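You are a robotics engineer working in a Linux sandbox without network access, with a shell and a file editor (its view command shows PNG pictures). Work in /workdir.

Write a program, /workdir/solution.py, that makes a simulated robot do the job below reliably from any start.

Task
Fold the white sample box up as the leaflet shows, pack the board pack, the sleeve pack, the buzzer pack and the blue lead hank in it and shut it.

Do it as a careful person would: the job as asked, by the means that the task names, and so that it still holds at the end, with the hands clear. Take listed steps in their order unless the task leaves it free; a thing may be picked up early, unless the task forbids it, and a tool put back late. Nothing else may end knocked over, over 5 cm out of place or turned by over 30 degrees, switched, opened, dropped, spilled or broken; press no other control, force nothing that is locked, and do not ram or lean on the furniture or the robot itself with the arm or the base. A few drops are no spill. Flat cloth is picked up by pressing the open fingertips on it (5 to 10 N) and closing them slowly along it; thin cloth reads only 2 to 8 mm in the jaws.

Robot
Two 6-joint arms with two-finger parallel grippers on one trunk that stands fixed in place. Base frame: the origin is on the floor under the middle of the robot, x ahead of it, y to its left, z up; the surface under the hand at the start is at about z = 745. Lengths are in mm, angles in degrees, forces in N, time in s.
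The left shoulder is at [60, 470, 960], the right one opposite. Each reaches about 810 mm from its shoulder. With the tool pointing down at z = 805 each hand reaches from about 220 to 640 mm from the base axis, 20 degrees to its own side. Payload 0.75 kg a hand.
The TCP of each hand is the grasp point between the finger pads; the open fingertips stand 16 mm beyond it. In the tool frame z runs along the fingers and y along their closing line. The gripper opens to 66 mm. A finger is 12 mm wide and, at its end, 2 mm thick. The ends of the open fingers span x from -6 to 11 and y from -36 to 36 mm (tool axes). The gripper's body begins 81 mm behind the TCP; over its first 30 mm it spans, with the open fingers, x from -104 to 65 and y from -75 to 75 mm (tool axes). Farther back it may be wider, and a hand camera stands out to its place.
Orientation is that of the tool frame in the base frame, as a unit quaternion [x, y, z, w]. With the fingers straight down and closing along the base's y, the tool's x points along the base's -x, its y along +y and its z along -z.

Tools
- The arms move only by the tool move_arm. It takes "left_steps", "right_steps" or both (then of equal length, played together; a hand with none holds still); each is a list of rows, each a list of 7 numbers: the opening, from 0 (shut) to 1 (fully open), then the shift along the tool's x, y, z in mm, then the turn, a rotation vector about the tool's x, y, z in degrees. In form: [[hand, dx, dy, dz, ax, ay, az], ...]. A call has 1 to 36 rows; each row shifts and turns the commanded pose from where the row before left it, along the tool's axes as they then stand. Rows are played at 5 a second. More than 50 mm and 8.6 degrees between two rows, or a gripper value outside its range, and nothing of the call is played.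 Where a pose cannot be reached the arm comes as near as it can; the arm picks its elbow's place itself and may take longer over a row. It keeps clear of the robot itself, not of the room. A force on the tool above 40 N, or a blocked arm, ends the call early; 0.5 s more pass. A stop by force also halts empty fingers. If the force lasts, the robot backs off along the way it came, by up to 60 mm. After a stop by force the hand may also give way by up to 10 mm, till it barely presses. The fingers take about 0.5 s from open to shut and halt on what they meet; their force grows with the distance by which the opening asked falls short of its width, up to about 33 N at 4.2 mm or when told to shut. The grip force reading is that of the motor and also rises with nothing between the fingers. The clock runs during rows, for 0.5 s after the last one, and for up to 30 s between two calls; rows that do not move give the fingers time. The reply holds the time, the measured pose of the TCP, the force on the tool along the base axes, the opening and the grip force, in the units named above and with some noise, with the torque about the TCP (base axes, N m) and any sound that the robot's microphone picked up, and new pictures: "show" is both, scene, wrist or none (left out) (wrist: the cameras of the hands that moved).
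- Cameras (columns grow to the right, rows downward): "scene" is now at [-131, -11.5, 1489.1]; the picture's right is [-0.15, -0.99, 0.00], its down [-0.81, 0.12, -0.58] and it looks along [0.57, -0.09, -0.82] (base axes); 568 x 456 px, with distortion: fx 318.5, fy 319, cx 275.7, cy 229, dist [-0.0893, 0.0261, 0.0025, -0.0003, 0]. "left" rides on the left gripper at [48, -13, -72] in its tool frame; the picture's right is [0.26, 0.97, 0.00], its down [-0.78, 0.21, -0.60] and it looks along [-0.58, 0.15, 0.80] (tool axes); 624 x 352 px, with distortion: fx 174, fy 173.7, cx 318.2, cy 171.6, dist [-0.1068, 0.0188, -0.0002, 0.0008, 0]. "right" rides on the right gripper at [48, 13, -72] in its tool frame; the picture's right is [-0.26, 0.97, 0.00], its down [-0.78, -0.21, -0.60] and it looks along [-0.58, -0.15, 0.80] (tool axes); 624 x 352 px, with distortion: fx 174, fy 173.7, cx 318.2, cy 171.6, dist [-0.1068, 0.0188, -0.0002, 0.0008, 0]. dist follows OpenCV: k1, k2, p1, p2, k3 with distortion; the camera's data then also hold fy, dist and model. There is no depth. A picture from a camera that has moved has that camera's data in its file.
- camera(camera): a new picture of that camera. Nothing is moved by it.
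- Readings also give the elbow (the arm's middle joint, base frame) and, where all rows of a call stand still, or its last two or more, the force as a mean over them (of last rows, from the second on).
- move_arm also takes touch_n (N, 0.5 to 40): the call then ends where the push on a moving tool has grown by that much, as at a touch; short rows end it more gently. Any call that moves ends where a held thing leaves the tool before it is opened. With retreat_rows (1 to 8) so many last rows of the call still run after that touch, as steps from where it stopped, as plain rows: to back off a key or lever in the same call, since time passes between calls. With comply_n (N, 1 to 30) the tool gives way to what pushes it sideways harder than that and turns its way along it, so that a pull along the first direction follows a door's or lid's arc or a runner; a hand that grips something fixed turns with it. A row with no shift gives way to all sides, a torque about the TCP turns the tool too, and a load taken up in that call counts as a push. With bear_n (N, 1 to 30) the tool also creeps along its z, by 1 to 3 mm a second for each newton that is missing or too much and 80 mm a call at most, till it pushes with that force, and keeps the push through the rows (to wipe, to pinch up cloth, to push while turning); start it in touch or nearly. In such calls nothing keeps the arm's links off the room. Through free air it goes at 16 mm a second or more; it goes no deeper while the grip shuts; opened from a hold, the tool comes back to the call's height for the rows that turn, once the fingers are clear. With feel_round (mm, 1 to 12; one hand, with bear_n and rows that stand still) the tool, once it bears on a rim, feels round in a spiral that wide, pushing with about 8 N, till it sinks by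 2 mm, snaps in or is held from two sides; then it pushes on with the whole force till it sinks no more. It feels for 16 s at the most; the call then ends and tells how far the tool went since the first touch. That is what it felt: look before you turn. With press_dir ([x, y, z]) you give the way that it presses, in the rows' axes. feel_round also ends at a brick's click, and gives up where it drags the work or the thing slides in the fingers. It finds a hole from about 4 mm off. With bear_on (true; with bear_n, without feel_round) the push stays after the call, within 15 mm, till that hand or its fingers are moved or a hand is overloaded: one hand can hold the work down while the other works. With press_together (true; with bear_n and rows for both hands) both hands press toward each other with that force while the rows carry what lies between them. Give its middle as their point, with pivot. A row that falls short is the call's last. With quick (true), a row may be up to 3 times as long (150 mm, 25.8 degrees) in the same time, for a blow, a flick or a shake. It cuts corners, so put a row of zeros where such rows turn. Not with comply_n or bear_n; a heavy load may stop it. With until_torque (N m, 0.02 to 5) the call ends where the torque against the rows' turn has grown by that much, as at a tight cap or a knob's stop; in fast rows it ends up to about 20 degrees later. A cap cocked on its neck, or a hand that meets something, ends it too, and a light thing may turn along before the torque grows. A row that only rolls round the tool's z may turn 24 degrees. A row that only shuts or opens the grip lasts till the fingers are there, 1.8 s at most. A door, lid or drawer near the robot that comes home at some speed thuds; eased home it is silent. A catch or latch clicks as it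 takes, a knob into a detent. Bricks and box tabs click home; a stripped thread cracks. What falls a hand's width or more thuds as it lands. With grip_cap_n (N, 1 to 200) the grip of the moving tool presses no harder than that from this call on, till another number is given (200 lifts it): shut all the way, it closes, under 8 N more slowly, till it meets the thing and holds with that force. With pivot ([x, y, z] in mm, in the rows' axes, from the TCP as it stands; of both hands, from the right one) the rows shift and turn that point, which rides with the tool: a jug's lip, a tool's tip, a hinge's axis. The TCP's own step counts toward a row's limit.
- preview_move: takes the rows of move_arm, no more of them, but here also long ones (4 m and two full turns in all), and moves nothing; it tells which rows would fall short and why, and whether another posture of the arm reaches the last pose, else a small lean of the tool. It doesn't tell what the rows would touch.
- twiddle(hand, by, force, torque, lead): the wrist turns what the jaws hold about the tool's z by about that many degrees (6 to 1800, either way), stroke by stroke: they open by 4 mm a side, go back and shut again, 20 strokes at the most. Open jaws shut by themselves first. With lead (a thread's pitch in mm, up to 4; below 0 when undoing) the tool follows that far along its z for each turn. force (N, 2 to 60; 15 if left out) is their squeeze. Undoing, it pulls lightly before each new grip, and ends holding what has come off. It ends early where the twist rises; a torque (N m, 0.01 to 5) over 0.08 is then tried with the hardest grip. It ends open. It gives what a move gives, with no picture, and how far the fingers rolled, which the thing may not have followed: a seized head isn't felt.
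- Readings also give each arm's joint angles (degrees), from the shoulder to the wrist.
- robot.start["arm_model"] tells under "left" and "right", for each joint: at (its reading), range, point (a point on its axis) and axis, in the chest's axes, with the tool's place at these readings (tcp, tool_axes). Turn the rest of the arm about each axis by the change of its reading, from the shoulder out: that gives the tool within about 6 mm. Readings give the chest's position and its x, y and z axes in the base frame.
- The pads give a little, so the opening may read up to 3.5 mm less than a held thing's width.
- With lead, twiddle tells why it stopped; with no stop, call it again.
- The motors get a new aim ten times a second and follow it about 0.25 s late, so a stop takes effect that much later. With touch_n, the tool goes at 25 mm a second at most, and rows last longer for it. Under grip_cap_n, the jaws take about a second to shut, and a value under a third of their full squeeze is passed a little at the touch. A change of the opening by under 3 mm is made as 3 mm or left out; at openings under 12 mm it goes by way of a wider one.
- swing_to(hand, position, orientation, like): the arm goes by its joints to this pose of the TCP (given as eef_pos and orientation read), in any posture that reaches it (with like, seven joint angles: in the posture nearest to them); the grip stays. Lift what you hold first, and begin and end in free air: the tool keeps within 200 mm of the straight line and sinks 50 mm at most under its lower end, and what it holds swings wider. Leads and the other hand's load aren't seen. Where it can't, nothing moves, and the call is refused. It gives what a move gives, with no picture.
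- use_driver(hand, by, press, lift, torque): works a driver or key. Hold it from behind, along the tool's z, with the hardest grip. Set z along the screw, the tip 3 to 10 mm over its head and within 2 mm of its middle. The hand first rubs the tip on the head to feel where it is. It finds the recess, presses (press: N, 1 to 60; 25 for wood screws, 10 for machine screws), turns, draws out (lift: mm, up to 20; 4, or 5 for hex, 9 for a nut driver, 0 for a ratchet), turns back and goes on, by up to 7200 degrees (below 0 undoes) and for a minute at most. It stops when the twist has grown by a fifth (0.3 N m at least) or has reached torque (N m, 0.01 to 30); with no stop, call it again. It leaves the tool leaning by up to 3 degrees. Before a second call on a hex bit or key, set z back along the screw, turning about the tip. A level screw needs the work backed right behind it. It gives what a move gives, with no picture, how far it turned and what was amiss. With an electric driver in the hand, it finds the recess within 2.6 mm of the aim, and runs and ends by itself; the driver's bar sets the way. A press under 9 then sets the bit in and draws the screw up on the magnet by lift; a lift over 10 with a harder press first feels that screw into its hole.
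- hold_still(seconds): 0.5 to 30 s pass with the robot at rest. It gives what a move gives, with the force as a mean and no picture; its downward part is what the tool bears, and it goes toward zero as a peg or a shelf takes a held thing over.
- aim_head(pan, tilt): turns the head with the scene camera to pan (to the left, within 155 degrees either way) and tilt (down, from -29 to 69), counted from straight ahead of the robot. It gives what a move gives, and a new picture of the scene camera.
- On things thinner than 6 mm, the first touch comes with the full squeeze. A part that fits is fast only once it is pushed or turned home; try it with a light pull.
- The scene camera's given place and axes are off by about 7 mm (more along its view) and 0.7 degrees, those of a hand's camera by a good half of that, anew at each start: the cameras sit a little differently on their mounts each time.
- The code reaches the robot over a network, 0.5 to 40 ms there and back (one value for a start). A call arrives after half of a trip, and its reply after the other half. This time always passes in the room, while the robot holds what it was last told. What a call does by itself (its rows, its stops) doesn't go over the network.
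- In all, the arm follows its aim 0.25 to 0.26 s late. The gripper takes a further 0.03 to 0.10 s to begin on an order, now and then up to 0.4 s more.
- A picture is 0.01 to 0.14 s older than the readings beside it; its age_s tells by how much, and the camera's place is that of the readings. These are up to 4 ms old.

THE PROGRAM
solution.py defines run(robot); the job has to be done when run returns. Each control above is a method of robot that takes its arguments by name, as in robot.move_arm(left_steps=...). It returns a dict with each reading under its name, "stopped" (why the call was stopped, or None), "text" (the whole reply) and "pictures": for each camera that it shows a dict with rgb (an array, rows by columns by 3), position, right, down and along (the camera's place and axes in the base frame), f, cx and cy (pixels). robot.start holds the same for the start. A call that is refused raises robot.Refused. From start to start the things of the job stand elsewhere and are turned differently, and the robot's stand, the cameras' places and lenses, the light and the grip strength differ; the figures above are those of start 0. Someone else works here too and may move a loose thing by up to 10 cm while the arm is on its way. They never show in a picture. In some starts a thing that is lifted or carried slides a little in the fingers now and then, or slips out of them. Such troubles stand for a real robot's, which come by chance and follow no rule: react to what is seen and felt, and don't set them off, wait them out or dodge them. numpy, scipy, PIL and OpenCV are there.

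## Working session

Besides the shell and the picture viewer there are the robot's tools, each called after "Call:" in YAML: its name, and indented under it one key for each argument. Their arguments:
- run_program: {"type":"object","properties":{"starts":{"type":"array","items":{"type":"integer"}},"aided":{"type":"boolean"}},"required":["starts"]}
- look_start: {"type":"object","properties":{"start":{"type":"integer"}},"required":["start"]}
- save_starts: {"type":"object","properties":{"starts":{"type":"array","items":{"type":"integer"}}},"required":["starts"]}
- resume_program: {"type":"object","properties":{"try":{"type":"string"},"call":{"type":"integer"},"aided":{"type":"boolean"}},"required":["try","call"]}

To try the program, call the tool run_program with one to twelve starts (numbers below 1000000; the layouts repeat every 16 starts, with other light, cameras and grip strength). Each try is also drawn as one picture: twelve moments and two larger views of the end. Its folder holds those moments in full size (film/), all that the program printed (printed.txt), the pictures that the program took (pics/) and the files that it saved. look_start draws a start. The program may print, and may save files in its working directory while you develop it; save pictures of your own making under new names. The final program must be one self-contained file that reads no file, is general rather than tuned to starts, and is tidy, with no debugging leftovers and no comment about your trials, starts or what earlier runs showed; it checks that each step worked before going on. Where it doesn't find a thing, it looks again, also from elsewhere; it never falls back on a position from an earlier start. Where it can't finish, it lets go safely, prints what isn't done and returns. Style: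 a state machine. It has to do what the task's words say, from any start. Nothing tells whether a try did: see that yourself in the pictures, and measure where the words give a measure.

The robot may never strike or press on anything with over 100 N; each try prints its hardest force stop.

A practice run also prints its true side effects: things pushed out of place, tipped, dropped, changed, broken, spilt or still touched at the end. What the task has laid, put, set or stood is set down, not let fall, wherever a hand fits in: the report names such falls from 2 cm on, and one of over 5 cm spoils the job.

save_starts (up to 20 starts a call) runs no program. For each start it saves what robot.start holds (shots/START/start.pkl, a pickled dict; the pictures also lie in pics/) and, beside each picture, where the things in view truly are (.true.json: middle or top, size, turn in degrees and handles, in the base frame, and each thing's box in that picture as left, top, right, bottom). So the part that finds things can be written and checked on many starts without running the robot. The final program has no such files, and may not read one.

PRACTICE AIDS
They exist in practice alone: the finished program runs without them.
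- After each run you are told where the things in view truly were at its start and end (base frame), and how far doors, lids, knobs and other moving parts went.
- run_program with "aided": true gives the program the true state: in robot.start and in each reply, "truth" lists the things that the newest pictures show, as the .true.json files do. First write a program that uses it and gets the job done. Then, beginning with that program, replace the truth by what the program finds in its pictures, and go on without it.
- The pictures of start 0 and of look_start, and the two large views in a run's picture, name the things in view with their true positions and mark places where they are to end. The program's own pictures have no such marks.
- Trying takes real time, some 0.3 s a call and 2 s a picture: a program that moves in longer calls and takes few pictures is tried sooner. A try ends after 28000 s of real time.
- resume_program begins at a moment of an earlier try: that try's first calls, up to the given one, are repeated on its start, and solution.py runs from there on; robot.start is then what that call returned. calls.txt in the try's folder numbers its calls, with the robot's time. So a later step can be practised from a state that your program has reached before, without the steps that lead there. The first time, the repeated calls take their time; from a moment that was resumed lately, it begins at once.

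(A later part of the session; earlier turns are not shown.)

```bash
cd /workdir; cat src/c_motion.py src/d_bench.py
```

```text
# ---------------------------------------------------------------- moving the soft arms

TCP, TIP, JAW = V(0, 0, 0), V(0, 0, 16), 66.0
SAG = rad([0, .114, .101, .124, .327, 0])           # per N m of weight
PLAY = rad([.156, .467, .183, .136, .203, .167])    # by which friction holds a joint back
PLAY_LOADED = rad([0, .08, .069, .175, .021, 0])    # more of it, per N m of load
STIFFNESS = V(70, 265, 227, 78, 37, 10)             # N m / rad

# A way puts the point `tip` of the tool at `point`; what it leaves out stays as it was.
Way = namedtuple('Way', 'point axes opening push tip', defaults=(None,) * 5)
Step = namedtuple('Step', 'q opening push tip')


def dwell(rows, **change):
    return [Way(**change)] + [Way()] * (rows - 1)


class Frame(namedtuple('Frame', 'axes origin')):
    """A frame in which ways are laid out."""

    def point(self, *local):
        return self.origin + self.axes @ V(*local)

    def local(self, point):
        return (point - self.origin) @ self.axes

    def way(self, point=None, axes=None, opening=None, push=None, tip=None):
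        return Way(None if point is None else self.point(*point), None if axes is None else self.axes @ axes,
                   opening, None if push is None else self.axes @ (push * np.ones(3)), tip)


class Arm:
    """An arm's state, and the rows that take it along a way in spite of its sag and friction."""

    def __init__(self, hand, belief, reply):
        self.hand, self.belief = hand, belief
        self.read(reply)
        self.goal = Step(self.q, JAW, np.zeros(3), TIP)
        self.lean, self.command, self.doubt = np.zeros(6), self.aim(self.goal, 0), 1.0

    def read(self, reply):
        self.q = read_joints(reply, self.hand)
        self.opening = reply[self.hand + '_opening']

    def pose(self, q, tip=TIP):
        p, R = forward(self.hand, q + self.belief[self.hand + ' joints'])
        return p + R @ tip, R

    def where(self, tip=TIP):
        return self.pose(self.q, tip)[0]

    def lag(self):
        """From where the working point is to where it should be."""
        return self.pose(self.goal.q, self.goal.tip)[0] - self.where(self.goal.tip)

    def solve(self, point, axes, tip=TIP, near=None):
        """The joint readings that put `tip` at a point, or None."""
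        error = self.belief[self.hand + ' joints']
        q = inverse(self.hand, point - axes @ tip, axes, near)
        return None if q is None or (q - error < LOW).any() or (q - error > HIGH).any() else q - error

    def reaches(self, point, axes, tip=TIP):
        q = self.solve(point, axes, tip)
        return q is not None and q[2] > rad(28) and q[1] < rad(66) and np.abs(q[3:]).max() < rad(165)

    def eased(self, point, axes, tip=TIP):
        """The axes, leant away from the shoulder as little as brings the point within easy reach."""
        across = unit(np.cross(point - shoulder(self.hand), EZ))
        for lean in rad(np.arange(0, 80, 3)):
            if self.reaches(point, turn(across * lean) @ axes, tip):
                return turn(across * lean) @ axes
        raise Trouble(f'the {self.hand} arm does not reach {np.round(point)}')

    def give(self, step):
        """How far the joints yield under a step's push."""
        p, R, points, axes = chain(self.hand, step.q)
        return np.cross(axes, p + R @ step.tip - points) @ step.push * 1e-3 / STIFFNESS

    def aim(self, step, lean):
        """The pose to command so that the arm comes to rest at a step, pushing as it says."""
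        p, R, points, axes = chain(self.hand, step.q)
        weight = np.zeros(6)
        for mass, centre, n in ((1.0, (points[0] + points[2]) / 2, 2), (0.9, (points[2] + points[3]) / 2, 4),
                                (0.9, points[3] + R[:, 2] * 90, 6)):
            weight[:n] += 9.81e-3 * mass * (np.cross(centre - points[:n], -EZ) * axes[:n]).sum(1)
        give = self.give(step)
        friction = PLAY + PLAY_LOADED * np.abs(weight - give * STIFFNESS)
        return forward(self.hand, step.q - SAG * weight + friction * lean + give)

    def rows(self, steps):
        rows = []
        for step in steps:
            self.lean = np.clip(self.lean + (step.q - self.goal.q + 0.4 * self.give(step)) / rad(0.06), -1, 1)
            self.goal = step
            (p0, R0), (p1, R1) = self.command, self.aim(step, self.lean)
            shift, twist = R0.T @ (p1 - p0), rotvec(R0.T @ R1)
            k = min(1, 49.5 / (norm(shift) + 1e-9), rad(8.5) / (norm(twist) + 1e-9))
            rows.append(np.r_[np.clip(step.opening / JAW, 0, 1), k * shift, deg(k * twist)].tolist())
            self.command = p0 + R0 @ shift * k, R0 @ turn(twist * k)
        return rows

    def learn(self, gain):
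        """At rest in free air: infer from where the arm is what command it is following."""
        (p0, R0), (p1, R1) = self.command, self.aim(self.goal._replace(q=self.q), self.lean)
        self.command = p0 + gain * (p1 - p0), R0 @ turn(gain * rotvec(R0.T @ R1))

    def line(self, ways, pace=20.0, swing=5.0, start=None):
        """Steps along straight lines through the ways, of at most `pace` mm and `swing` degrees."""
        last, steps = start or self.goal, []
        for way in ways:
            tip = way.tip if way.tip is not None else last.tip if way.point is None else TIP
            p, R = self.pose(last.q, tip)
            point = p if way.point is None else way.point
            twist = np.zeros(3) if way.axes is None else rotvec(R.T @ way.axes)
            opening = last.opening if way.opening is None else way.opening
            push, before = last.push if way.push is None else way.push * np.ones(3), last.push
            n = int(max(1, np.ceil(norm(point - p) / pace - 0.01), np.ceil(deg(norm(twist)) / swing - 0.01)))
            for k in np.arange(1, n + 1) / n:
                q = last.q if way.point is None else self.solve(p + (point - p) * k, R @ turn(twist * k), tip, last.q)
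                if q is None or np.abs(q - last.q).max() > rad(40):
                    raise Trouble(f'the {self.hand} arm does not reach {np.round(point)}')
                last = Step(q, opening, before + (push - before) * k, tip)
                steps.append(last)
        return steps

    def follows(self, ways):
        """Whether the arm can go through the ways once it is at the first."""
        q = self.solve(ways[0].point, ways[0].axes)
        with contextlib.suppress(Trouble):
            return q is not None and bool(self.line(ways, start=self.goal._replace(q=q)))
        return False

    def swing(self, q, opening, last, floor):
        """Steps straight through joint space, raised wherever the fingertips would pass under `floor`."""
        poses = [self.pose(last.q + (q - last.q) * k) for k in np.linspace(0, 1, 13)]
        need = [max(norm(b[0] - a[0]) / 36, deg(norm(rotvec(a[1].T @ b[1]))) / 7.2) for a, b in zip(poses, poses[1:])]
        n = int(max(1, np.ceil(12 * max(need)), np.ceil(np.abs(q - last.q).max() / rad(10))))
        floor, steps = min(floor, poses[0][0][2], poses[-1][0][2]), []
        for k in np.arange(1, n + 1) / n:
            between = last.q + (q - last.q) * k
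            p, R = self.pose(between)
            raised = self.solve(p + EZ * max(0, floor - p[2]), R, TIP, between)
            steps.append(Step(between if raised is None else raised, opening, np.zeros(3), TIP))
        return steps

    def route(self, way, height):
        """Steps up to a height over the table, across, and down to a way."""
        tip, steps = TIP if way.tip is None else way.tip, []
        p, R = self.pose(self.goal.q)
        if p[2] < TABLE + height - 5:
            up = V(*p[:2], TABLE + height)
            steps = self.line([Way(up, self.eased(up, R), push=0)])
        last, top = ([self.goal] + steps)[-1], V(*way.point[:2], max(way.point[2], TABLE + height))
        q = self.solve(top, self.eased(top, way.axes, tip), tip)
        steps += self.swing(q, last.opening if way.opening is None else way.opening, last, TABLE + height)
        return steps + self.line([way], start=steps[-1])


class Rig:
    """Both arms and the cameras."""

    def __init__(self, robot):
        self.robot, self.belief = robot, Belief()
        self.arms = {hand: Arm(hand, self.belief, robot.start) for hand in SIDE}
        self.left, self.right = self.arms.values()
        self.heard = ''

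    def take(self, reply):
        for arm in self.arms.values():
            arm.read(reply)
        self.heard += str(reply.get('heard') or '')
        return reply

    def play(self, plans, free=False, **options):
        """Play steps, given for one arm or both; `free` says that they end touching nothing."""
        n = max(map(len, plans.values()))
        plans = {arm: [steps[(i * len(steps) - 1) // n] for i in range(1, n + 1)] for arm, steps in plans.items()}
        for i in range(0, n, 36):
            reply = self.take(self.robot.move_arm(
                **{arm.hand + '_steps': arm.rows(steps[i:i + 36]) for arm, steps in plans.items()}, **options))
            short = [key for key in reply if 'out of reach' in key]
            if reply['stopped'] or short:
                for arm in plans:
                    arm.goal = arm.goal._replace(q=arm.q, push=np.zeros(3))
                    arm.learn(1)
                    arm.doubt = 1.0
                raise Trouble(f'a move ended early: {reply["stopped"] or reply[short[0]]}')
        for arm in plans if free else ():
            arm.learn(arm.doubt)
            arm.doubt = max(0.3, arm.doubt / (1 + arm.doubt))

    def move(self, arm, *ways, pace=20.0, swing=5.0, **options):
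        self.play({arm: arm.line(ways, pace, swing)}, **options)

    def travel(self, arm, way, height=80, **options):
        self.play({arm: arm.route(way, height)}, free=True, **options)

    def park(self, *arms, height=110):
        """Take arms out of the head camera's view of the table."""
        self.play({arm: arm.route(Way(V(290, 430 * SIDE[arm.hand], 960), DOWN, JAW), height) for arm in arms},
                  free=True, grip_cap_n=200)

    def wait(self, seconds):
        self.take(self.robot.hold_still(seconds=seconds))

    def look(self, name, aim=None):
        """A new picture; with `aim`, the head is first turned to that pan and tilt."""
        reply = self.robot.camera(camera=name) if aim is None else self.robot.aim_head(pan=aim[0], tilt=aim[1])
        return View(name, reply['pictures'][name], self.arms[name].q if name in self.arms else None)

# ---------------------------------------------------------------- finding and handling the things

# Calibration poses about a target: along and across the line from the shoulder, height, the two leans, spin.
CALIBRATION = [(0, 0, 140, 0, 0, 130), (50, 10, 80, .5, 0, -40), (-50, 0, 80, .25, -.35, 85),
               (0, 40, 80, .1, .35, 180), (40, -50, 80, .45, -.25, -120)]
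HEAD_AIMS = [(5, 52), (22, 48), (-12, 48), (5, 62)]
PACK_SEEN = 0.2


class Bench(Rig):
    """The rig with what it knows of the table, the box and the packs."""

    def __init__(self, robot):
        super().__init__(robot)
        self.near = self.right_edge = self.foot = None
        self.loose, self.spots, self.holding = [BOARD, SLEEVE, BUZZER, HANK], {}, {}

    @property
    def box(self):
        """The frame on the table under the middle of the box's floor."""
        x, y, yaw, rise = self.belief['box'][:4]
        return Frame(rz(yaw), V(x, y, TABLE + rise))

    def panel(self, name, pitch=0.0, angles=None):
        """The flat blank's frame as it rides on a panel, with the box tipped about its front edge."""
        R, t = self.belief.frames(self.belief.bent(angles or {}))[name]
        Q, edge = turn(self.box.axes[:, 0] * rad(pitch)), self.box.point(0, -80.5, 0)
        return Frame(Q @ R, edge + Q @ (t - edge))

    @property
    def headroom(self):
        """The height at which fingertips pass over all of the box."""
        return max(80, self.belief.rim(self.belief.x, np.ones(len(PANELS)))[:, 2].max() - TABLE + 35)

    def sight(self, camera, moved=None, guesses=({},), turns=40, aim=None):
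        """Fit the box to a new picture, from each guess at its creases; search if it is not where it was."""
        view, belief = self.look(camera, aim), self.belief
        belief.loosen((3 if self.holding else 6) if moved is None else moved)
        fit = belief.best_fit(view, guesses)
        if not fit.sound and turns:
            lost = copy.deepcopy(belief)
            lost.suppose(lost.at['place'], lost.search(view, rad(np.arange(-turns, turns + 1, 5))), (15, 15, 0.1))
            fit = max(fit, lost.best_fit(view, guesses), key=lambda f: f.merit)
        if fit.sound:
            belief.adopt(fit)
        return view if fit.sound else None

    def locate(self, *cameras, **options):
        """Find the box with the first of the cameras that shows it."""
        for camera in cameras:
            view = self.sight(camera, **options)
            if view:
                return view
        raise Trouble('the box is not seen')

    def overview(self, **options):
        """Find the box with the head camera, turning the head if need be."""
        for aim in HEAD_AIMS:
            view = self.sight('scene', aim=aim, **options)
            if view:
                return view
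        raise Trouble('the box is not seen')

    def approach(self, arm, way, height=80, **options):
        """Go to a way that is clear of the box, and look from there."""
        aimed = self.box.origin
        self.travel(arm, way, height)
        self.locate(arm.hand, 'scene', **options)
        if norm(self.box.origin - aimed) > 20:
            raise Trouble('the box has moved')

    def calibrate_arm(self, arm, target):
        """Learn an arm's joint errors and its camera's mount from views of the blank."""
        belief, out = self.belief, unit((target - shoulder(arm.hand)) * [1, 1, 0])
        across, used = np.cross(EZ, out) * SIDE[arm.hand], 0
        for along, aside, height, lean, tilt, spin in CALIBRATION:
            point = target + along * out + aside * across + height * EZ
            axes = tool(lean * out + tilt * across - EZ, x=np.cos(rad(spin)) * out + np.sin(rad(spin)) * across)
            self.travel(arm, Way(point, arm.eased(point, axes), JAW), height=75)
            view, guesses = self.look(arm.hand), np.tile(belief.x, (3, 1))
            guesses[:, belief.at[arm.hand + ' joints'][3]] += rad([0, -4, 4])
            fit = max((belief.fit(view, guess) for guess in guesses[:1 if used else 3]), key=lambda f: f.merit)
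            if fit.sound:
                belief.adopt(fit)
                used += 1
        if used < 4:
            raise Trouble(f'the {arm.hand} camera does not show the blank')

    def carry(self, arm, x, y, yaw=0.0):
        """Slide the box, which the arm grips, to a place."""
        box, (p, R) = self.box, arm.pose(arm.goal.q)
        there = Frame(rz(rad(yaw)), V(x, y, box.origin[2]))
        self.move(arm, there.way(box.local(p), box.axes.T @ R), pace=12, swing=3)
        self.belief.x[self.belief.at['place']] = x, y, rad(yaw)
        self.belief.loosen(2)

    def grip(self, arm, low, high, what, rows=5, **options):
        """Shut the jaws, and check that they hold something of the right thickness."""
        self.move(arm, *dwell(rows, opening=0), **options)
        if not low < arm.opening < high:
            raise Trouble(f'the {arm.hand} hand missed {what}')

    # ------------------------------------------------------------ packs

    def find_packs(self, view):
        """Note where the packs that are still to be packed show on the table."""
        found = {}
        for pack in sorted(self.loose, key=lambda pack: pack is SLEEVE):
            spot = find_pack(self.belief, view, pack, (self.near, self.right_edge), (self.foot, 400), 2.5,
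                             taken=[spot.point for spot in found.values()])
            if spot.score > PACK_SEEN:
                found[pack] = spot
        self.spots.update(found)

    def seek(self, pack):
        """Look for a pack with the head camera, then with the right hand's camera from several places."""
        self.spots.pop(pack, None)
        self.park(self.right)
        self.find_packs(self.look('scene'))
        for x, y in ((360, -260), (460, -200), (460, -70), (360, -120)):
            if pack not in self.spots:
                point = V(x, y, TABLE + 150)
                self.travel(self.right, Way(point, self.right.eased(point, DOWN), JAW), height=150)
                self.find_packs(self.look('right'))
        if pack not in self.spots:
            raise Trouble(f'the {pack.name} is not found')

    def over(self, spot, height):
        """The way with the right hand's jaws across a pack."""
        along = V(np.cos(spot.yaw), np.sin(spot.yaw), 0)
        axes = tool(-EZ, x=-along if along @ (1, 0.3, 0) > 0 else along)
        point = spot.point + height * EZ
        return Way(point, self.right.eased(point, axes))

    def in_reach(self, spot):
        return norm((spot.point - shoulder('right'))[:2]) < 610

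    def drag(self, pack):
        """Press on a pack that lies too far off and draw it nearer."""
        arm, spot = self.right, self.spots[pack]
        off = (spot.point - shoulder('right')) * [1, 1, 0]
        back = unit(-unit(off) - 0.3 * EY)
        start = spot.point + 6 * back + pack.height * EZ
        end = start + back * (norm(off) - 555)
        tip = V(6, 0, 16)
        axes = arm.eased(start, tool(-EZ - 0.4 * back, x=back), tip)
        self.move(arm, Way(start + 12 * EZ, axes, 22, tip=tip), free=True)
        self.move(arm, Way(start, tip=tip), *dwell(2, push=-6 * EZ), Way(push=2 * back - 6 * EZ), Way(end, tip=tip),
                  Way(push=0), Way(end + 30 * EZ, tip=tip), pace=8)
        self.spots[pack] = spot._replace(point=spot.point + end - start)

    def pick(self, pack):
        """Grip a pack across its width; gives the pose of the fingertips against the pack."""
        arm = self.right
        for _ in range(8):
            if pack not in self.spots:
                self.seek(pack)
            spot = self.spots.pop(pack)
            above, out = self.over(spot, 85), unit((spot.point - shoulder('right')) * [1, 1, 0])
            axes = above.axes if self.in_reach(spot) else arm.eased(above.point, tool(0.4 * out - EZ, x=-out))
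            self.travel(arm, Way(above.point, axes, JAW), height=85)
            seen = find_pack(self.belief, self.look('right'), pack, spot.point[:2] - 45, spot.point[:2] + 45, 1.5,
                             taken=[other.point for other in self.spots.values()])
            if seen.score < PACK_SEEN:
                continue
            self.spots[pack] = seen
            if norm(seen.point - spot.point) > 22:
                continue
            if not self.in_reach(seen):
                self.drag(pack)
                continue
            way = self.over(seen, 4)
            way = way._replace(point=way.point + EZ * abs(way.axes[2, 1]) * pack.width / 2)
            self.travel(arm, way._replace(point=way.point + 32 * EZ), height=36)
            self.move(arm, way, Way(), pace=10)
            del self.spots[pack]
            if arm.lag()[2] > -8:
                self.move(arm, *dwell(6, opening=0), grip_cap_n=20)
                if abs(arm.opening - pack.width + 1.5) < 6:
                    p, R = arm.pose(arm.q)
                    return Frame(R.T @ rz(seen.yaw), R.T @ (seen.point - p))
            self.move(arm, *dwell(4, opening=JAW), Way(way.point + 50 * EZ))
            self.spots[pack] = seen
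        raise Trouble(f'the {pack.name} cannot be picked up')

    def put(self, pack, held, point, yaw, height):
        """Carry the gripped pack at a height, set it down and let go of it."""
        arm, (p, R) = self.right, self.right.pose(self.right.goal.q)
        lengthwise = rz(yaw) if (R @ held.axes)[:, 0] @ rz(yaw)[:, 0] > 0 else rz(yaw + np.pi)
        level = lengthwise @ held.axes.T
        tip = TIP + held.origin
        axes = arm.eased(point, level, tip)
        tilt = np.abs((axes @ held.axes)[2, :2]) @ (pack.length / 2, pack.width / 2)
        top = V(*point[:2], TABLE + height + tilt)
        self.move(arm, Way(V(*p[:2], TABLE + height + 4)), Way(top, axes, tip=tip), Way(), swing=6)
        if arm.opening < pack.width - 10:
            raise Trouble(f'the {pack.name} slipped out')
        self.move(arm, Way(point + EZ * (tilt + 12), tip=tip), Way(), pace=12)
        self.move(arm, Way(point + EZ * tilt + arm.lag() * [1, 1, 0], tip=tip), Way(push=-2 * EZ), Way(), pace=5)
        self.move(arm, *dwell(4, opening=pack.width + 7, push=0), Way(top + 8 * EZ, tip=tip), pace=12, grip_cap_n=200)

    def free_place(self):
        """A place on the right of the table, clear of the other packs."""
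        places = grid((max(self.near + 50, 300), max(self.right_edge + 42, -380)),
                      (min(self.near + 270, 540), -175), 5).reshape(-1, 3)
        room = np.min([np.full(len(places), 95)] + [norm(places - s.point, axis=1) for s in self.spots.values()], 0)
        return places[np.argmax(room - 0.05 * norm(places - (350, -300, TABLE), axis=1))]
```

```bash
cd /workdir; sed -n 1,290p src/e_job.py
```

```text
# ---------------------------------------------------------------- the job

HALF = {-1: 'left', 1: 'right'}                     # the box's left half lies toward the robot
END = {-1: 'front', 1: 'back'}
STROKES = [(11, 17, 4), (13, 18, 6), (9, 17, 3), (15, 19, 8)]      # squeeze, push down, push inward (N)
BERTHS = {BOARD: (38, 30), SLEEVE: (-38, 30), BUZZER: (38, -25), HANK: (-37, -25)}


class Pinch:
    """The left hand astride the crease of side `s`, one fingertip on the floor and the other outside."""

    LENGTH = 51.5

    def __init__(self, bench, s):
        self.bench, self.arm, self.s = bench, bench.left, s
        self.lean = max((0.15, -0.15, 0.3, -0.3, 0.45, -0.45), key=lambda lean: min(40, self.free_roll(lean)))
        self.most = self.free_roll(self.lean)
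        if self.most < 20:
            raise Trouble(f'the left arm does not reach the {HALF[s]} side')

    def free_roll(self, lean):
        """How far the hand can roll if it leans so along the crease."""
        self.lean = lean
        for roll in range(0, 56, 4):
            point, axes, _, _, tip = self.way(5, 0, roll, 3)
            if not self.arm.reaches(point, axes, tip) or self.arm.solve(point, axes, tip)[4] < rad(20):
                return roll - 4
        return 52

    def tip(self, gap):
        return V(6 * np.sign(self.lean), -self.s * gap / 2, 16)

    def way(self, inset, height, roll, gap, asked=None, down=0, inward=0):
        """The hand rolled about its inner fingertip, which is `inset` from the crease."""
        axes = turn(-self.s * rad(roll) * EY) @ tool((0, -self.lean, -1), y=EX)
        point = self.s * (86.5 - inset), 10, CARD + height + 2 * np.sin(rad(max(0, roll)))
        return self.bench.box.way(point, axes, gap if asked is None else asked, (-self.s * inward, 0, -down),
                                  self.tip(gap))

    def follow(self, inset):
        """The box has gone with the inner fingertip."""
        belief = self.bench.belief
        shift = self.arm.where(self.tip(self.arm.opening)) - self.way(inset, 0, 0, 0).point
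        belief.x[belief.at['place'][:2]] += shift[:2]

    def stroke(self, angle, squeeze, down, inward):
        """Pinch the side between its edge and the floor, and roll the hand to bend it up."""
        move, arm, way = self.bench.move, self.arm, self.way
        reach, rise = self.LENGTH * np.cos(angle), self.LENGTH * np.sin(angle)
        inset, asked = JAW - reach - 4, reach - 8
        move(arm, way(inset, 12, -2.6, JAW), Way(), free=True)
        move(arm, way(inset, 0, -2.6, JAW), way(inset, 0, -2.6, JAW, JAW, down),
             *[way(inset + 1, 0, -2.6, 62, asked, down, inward)] * 7, pace=4, grip_cap_n=squeeze)
        inset = arm.opening - reach
        self.follow(inset)
        rolls = np.r_[-2, -1.2, 0, 2, np.linspace(5, self.most, 11)]
        across = np.minimum(self.LENGTH, inset * np.sin(rad(rolls)) + rise)
        gaps = inset * np.cos(rad(rolls)) + np.sqrt(self.LENGTH ** 2 - across ** 2)
        move(arm, *[way(inset + min(3, k / 4), 0, roll, gap, asked, down, inward)
                    for k, (roll, gap) in enumerate(zip(rolls, gaps))], pace=8, swing=6.5)
        wide = min(JAW, arm.opening + 4)
        move(arm, way(inset, 1, self.most, wide), way(inset, 5, self.most, wide), way(6, 8, self.most - 7, JAW),
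             way(6, 14, 10, JAW), pace=8, swing=6.5)

    def fold_over(self):
        """Shut the jaws on the side, which stands it up, and twist it inward and back."""
        move, arm, way = self.bench.move, self.arm, self.way
        move(arm, way(10, 12, -2, JAW), Way(), free=True)
        move(arm, way(10, 0, -2, JAW), way(10, 0, -2, JAW, JAW, 7), pace=4)
        move(arm, *[way(2 + 8 * gap / JAW, 0, 0, gap, gap - 3, 7) for gap in np.linspace(60, 3, 10)], *dwell(3),
             pace=8, grip_cap_n=25)
        if not 0.8 < arm.opening < 5:
            raise Trouble(f'the left hand missed the {HALF[self.s]} side')
        self.follow(2)
        move(arm, way(2, 0, min(47, self.most), 3, 0, 7))
        self.bench.wait(4)
        move(arm, way(2, 0, 0, 3, 0, 4), way(2, 3, 0, 3, 0), grip_cap_n=200)


def leaning(angle):
    """Tool axes with the jaws closing across the front wall, and the fingers leant toward the lid."""
    return tool((0, np.sin(rad(angle)), -np.cos(rad(angle))), x=-EX)


class Job(Bench):
    """The job's states. Each gives the name of the next one, or raises Trouble and is begun anew."""

    def __init__(self, robot):
        super().__init__(robot)
        self.done = set()

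    @property
    def work_x(self):
        return np.clip(self.near + 75, 378, 410)

    def survey(self):
        self.park(self.left, self.right)
        self.belief.suppose(self.belief.at['place'], (420, 150, 0), (30, 30, 0.2))
        view = self.overview(turns=180)
        self.near, self.right_edge, self.foot = find_table(self.belief, view)
        self.belief.backdrop = self.near + 4, self.foot - 4
        return 'calibrate'

    def calibrate(self):
        self.overview(moved=0)
        x, y = self.belief['place'][:2]
        x = np.clip(x, 340, self.foot - 200)
        for arm, target in ((self.left, V(x, np.clip(y, 100, 240), TABLE)),
                            (self.right, V(x, np.clip(y - 130, -40, 60), TABLE))):
            self.calibrate_arm(arm, target)
            self.park(arm)
        self.locate('scene', moved=0)
        self.belief.freeze(*[f'{hand} {part}' for hand in SIDE for part in ('joints', 'mount')], 'scene mount')
        return 'clear'

    def clear(self):
        """Move the packs off the part of the table where the box is folded."""
        for _ in range(8):
            self.spots.clear()
            self.find_packs(self.overview())
            for pack in self.loose:
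                if pack not in self.spots:
                    self.seek(pack)
            strays = [pack for pack, spot in self.spots.items() if spot.point[1] > -160]
            if not strays:
                return 'sides'
            for pack in sorted(strays, key=lambda pack: norm(self.spots[pack].point - shoulder('right'))):
                held = self.pick(pack)
                place = self.free_place()
                self.put(pack, held, place, 0, 28)
                self.spots[pack] = Spot(place, 0.0, 1.0)
            self.park(self.right)
        raise Trouble('the packs stay in the way')

    # ------------------------------------------------------------ the two sides

    def raise_side(self, s):
        """Bend a side up stroke by stroke, then grip it by its faces and fold it over. The grip stays."""
        side, height = HALF[s] + ' side', 70
        for stroke in range(10):
            pinch, aimed = Pinch(self, s), self.box.origin
            self.travel(self.left, pinch.way(10, 55, 0, JAW), height=height)
            self.belief.bend(side, 0, 12)
            self.locate('left', 'scene', guesses=[{side: angle} for angle in (0, 15, 30, 50, 75)])
            self.belief.bend(side, self.belief.angle(side))
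            if norm(self.box.origin - aimed) > 20:
                continue
            if self.belief.angle(side) > 27:
                pinch.fold_over()
                return pinch
            pinch.stroke(rad(max(0, self.belief.angle(side))), *STROKES[stroke // 2 % len(STROKES)])
            height = 0
        raise Trouble(f'the {side} does not come up')

    def side_room(self, s):
        """How much room the hand has at a side, before the robot's stand or the leaflet."""
        x = self.box.point(s * 138, 10, 0)[0]
        return self.foot - 77 - x if s > 0 else x - max(247, self.near - 50)

    def sides(self):
        self.locate('scene')
        flat = sorted((s for s in HALF if HALF[s] + ' side' not in self.done), key=self.side_room, reverse=True)
        for s in flat:
            pinch = self.raise_side(s)
            if s == flat[-1]:
                x = self.work_x
            else:
                x = max(self.near + 85, 392) if s > 0 else max(self.near + 75, min(385, self.foot - 215))
            self.carry(self.left, x, 200)
            self.move(self.left, pinch.way(24, 3, 0, 52), *dwell(3), pinch.way(24, 75, 0, 52), pace=15)
            side = HALF[s] + ' side'
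            self.belief.bend(side, 70, 10)
            self.locate('left', 'scene', guesses=[{side: angle} for angle in (75, 55, 30)])
            if self.belief.angle(side) < 50:
                raise Trouble(f'the {side} does not stay up')
            self.done.add(side)
        return 'square'

    # ------------------------------------------------------------ holding the box

    def hold_side(self):
        """The left hand grips the side that faces the robot."""
        if self.holding.get(self.left) != 'side':
            self.approach(self.left, self.box.way((-88, 52, 74), tool((0, -.5, -1), x=EY), 44), self.headroom)
            self.move(self.left, self.box.way((-88, 28, 26)), pace=10)
            self.grip(self.left, 0.8, 5, 'the left side', grip_cap_n=200)
            self.move(self.left, self.box.way((-86.5, 28, 26)))
            self.holding[self.left] = 'side'

    def at_front(self, pitch=0.0, height=20, opening=None):
        return self.panel('floor', pitch).way((0, -75.7, height), tool((.2, 0, -1), x=-EX), opening)

    def hold_front(self):
        """The left hand lets go, and the right hand grips the finished front wall."""
        self.release(self.left)
        if self.holding.get(self.right) != 'front':
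            self.approach(self.right, self.at_front(height=80, opening=40))
            self.move(self.right, self.at_front(), pace=12)
            self.grip(self.right, 6, 12, 'the front wall', grip_cap_n=200)
            self.holding[self.right] = 'front'

    def pin(self):
        """The right hand presses the blank's front end on the table."""
        if self.holding.get(self.right) != 'end':
            self.bring(self.work_x, 200)
            self.release(self.left)
            self.approach(self.right, self.box.way((0, -195, 70), tool((.25, .8, -1), y=(1, -.2, 0)), 60))
            self.move(self.right, self.box.way((0, -180, 14)), Way(), free=True)
            self.move(self.right, self.box.way((0, -180, 5)), Way(push=-10 * EZ), pace=4)
            self.holding[self.right] = 'end'

    def release(self, arm):
        """Let go of the box and draw the hand back along its fingers."""
        if self.holding.pop(arm, None):
            p, R = arm.pose(arm.goal.q)
            self.move(arm, *dwell(4, opening=max(30, arm.opening), push=0), Way(p - 55 * R[:, 2]), pace=14)

    def bring(self, x, y):
        """Find the box, and slide it to a place by its side unless it is about there."""
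        self.locate('scene', 'left', 'right')
        if norm(self.box.origin[:2] - (x, y)) > 22 or abs(self.belief['place'][2]) > rad(7):
            self.hold_side()
            self.carry(self.left, x, y)
            self.locate('left', 'scene')

    @contextlib.contextmanager
    def tipped(self, pitch):
        """While the right hand tips the box forward, which raises the lid's end to the left hand."""
        ways = [self.at_front(angle) for angle in np.linspace(0, pitch, 7)]
        self.move(self.right, *ways)
        try:
            yield
        finally:
            self.release(self.left)
            if norm(self.right.pose(self.right.goal.q)[0] - ways[0].point) > 2:
                self.move(self.right, *ways[::-1])

    # ------------------------------------------------------------ squaring the sides, and the ears

    def push_over(self, s):
        """Lay a side over inward with one fingertip and keep it there, so that it springs back to upright."""
        arm, tip = self.left, V(0, s * JAW / 2, 16)

        def way(angle, force=0.0, toward=None):
            a, b, lean = rad(angle), rad(toward or angle), rad(13.8) * np.clip((angle - 70) / 50, 0, 1)
            point = s * (86.5 + 36 * np.cos(a) + 1.5 * np.sin(a)), 10, 1.5 + 36 * np.sin(a) - 1.5 * np.cos(a)
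            return self.box.way(point, tool((s * np.sin(lean), -.1, -np.cos(lean)), y=EX), JAW,
                                force * V(-s * np.sin(b), 0, np.cos(b)), tip)

        above = self.box.way((s * 112, 10, 75), tool((0, -.1, -1), y=EX), JAW, 0, tip)
        self.approach(arm, above, 75)
        self.move(arm, self.box.way((s * 122, 10, 55), tip=tip), self.box.way((s * 122, 10, 30), tip=tip), pace=12)
        self.move(arm, way(70), *[way(angle, angle / 35) for angle in range(80, 131, 10)], way(140, 5),
                  way(153, 9, 160), *[way(153, 14, 165)] * 3, pace=6)
        self.wait(22)
        self.move(arm, *[way(angle) for angle in range(150, 79, -10)], above, pace=10)

    def square(self):
        self.pin()
        for s in (1, -1):
            side, ears = HALF[s] + ' side', [f'{HALF[s]} {end} ear' for end in END.values()]
            for _ in range(3):
                if self.belief.angle(side) < 86:
                    self.push_over(s)
                    self.belief.bend(side, 90, 5)
                    for ear in ears:
                        self.belief.bend(ear, -28, 12)
                    self.locate('left', 'scene', moved=10)
            if self.belief.angle(side) < 84:
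                raise Trouble(f'the {side} does not stay upright')
        return 'ears'

    def fold_ear(self, s, e):
        """Grip an ear by its faces and twist it well past square about its upright crease."""
        arm, ear = self.left, f'{HALF[s]} {END[e]} ear'

        def way(angle, flip, height=28, opening=None):
            out = V(-s * np.sin(rad(angle)), e * np.cos(rad(angle)), 0)
            point = V(86.5 * s, 75.8 * e, height) + out * (37.5 + 5.5 * flip)
            return self.box.way(point, tool(-EZ, x=flip * out), opening)

        flips = [flip for flip in (-1, 1) if arm.follows([way(angle, flip) for angle in range(-15, 156, 10)])]
        if not flips:
            raise Trouble(f'the left arm does not reach the {ear}')
        flip = flips[0]
        self.approach(arm, way(-10, flip, 75, 56), 75)
        self.move(arm, way(-10, flip), pace=12)
        self.grip(arm, 0.8, 5, 'the ' + ear, grip_cap_n=200)
        self.move(arm, *[way(angle, flip) for angle in np.linspace(0, 147, 20)], swing=8)
```

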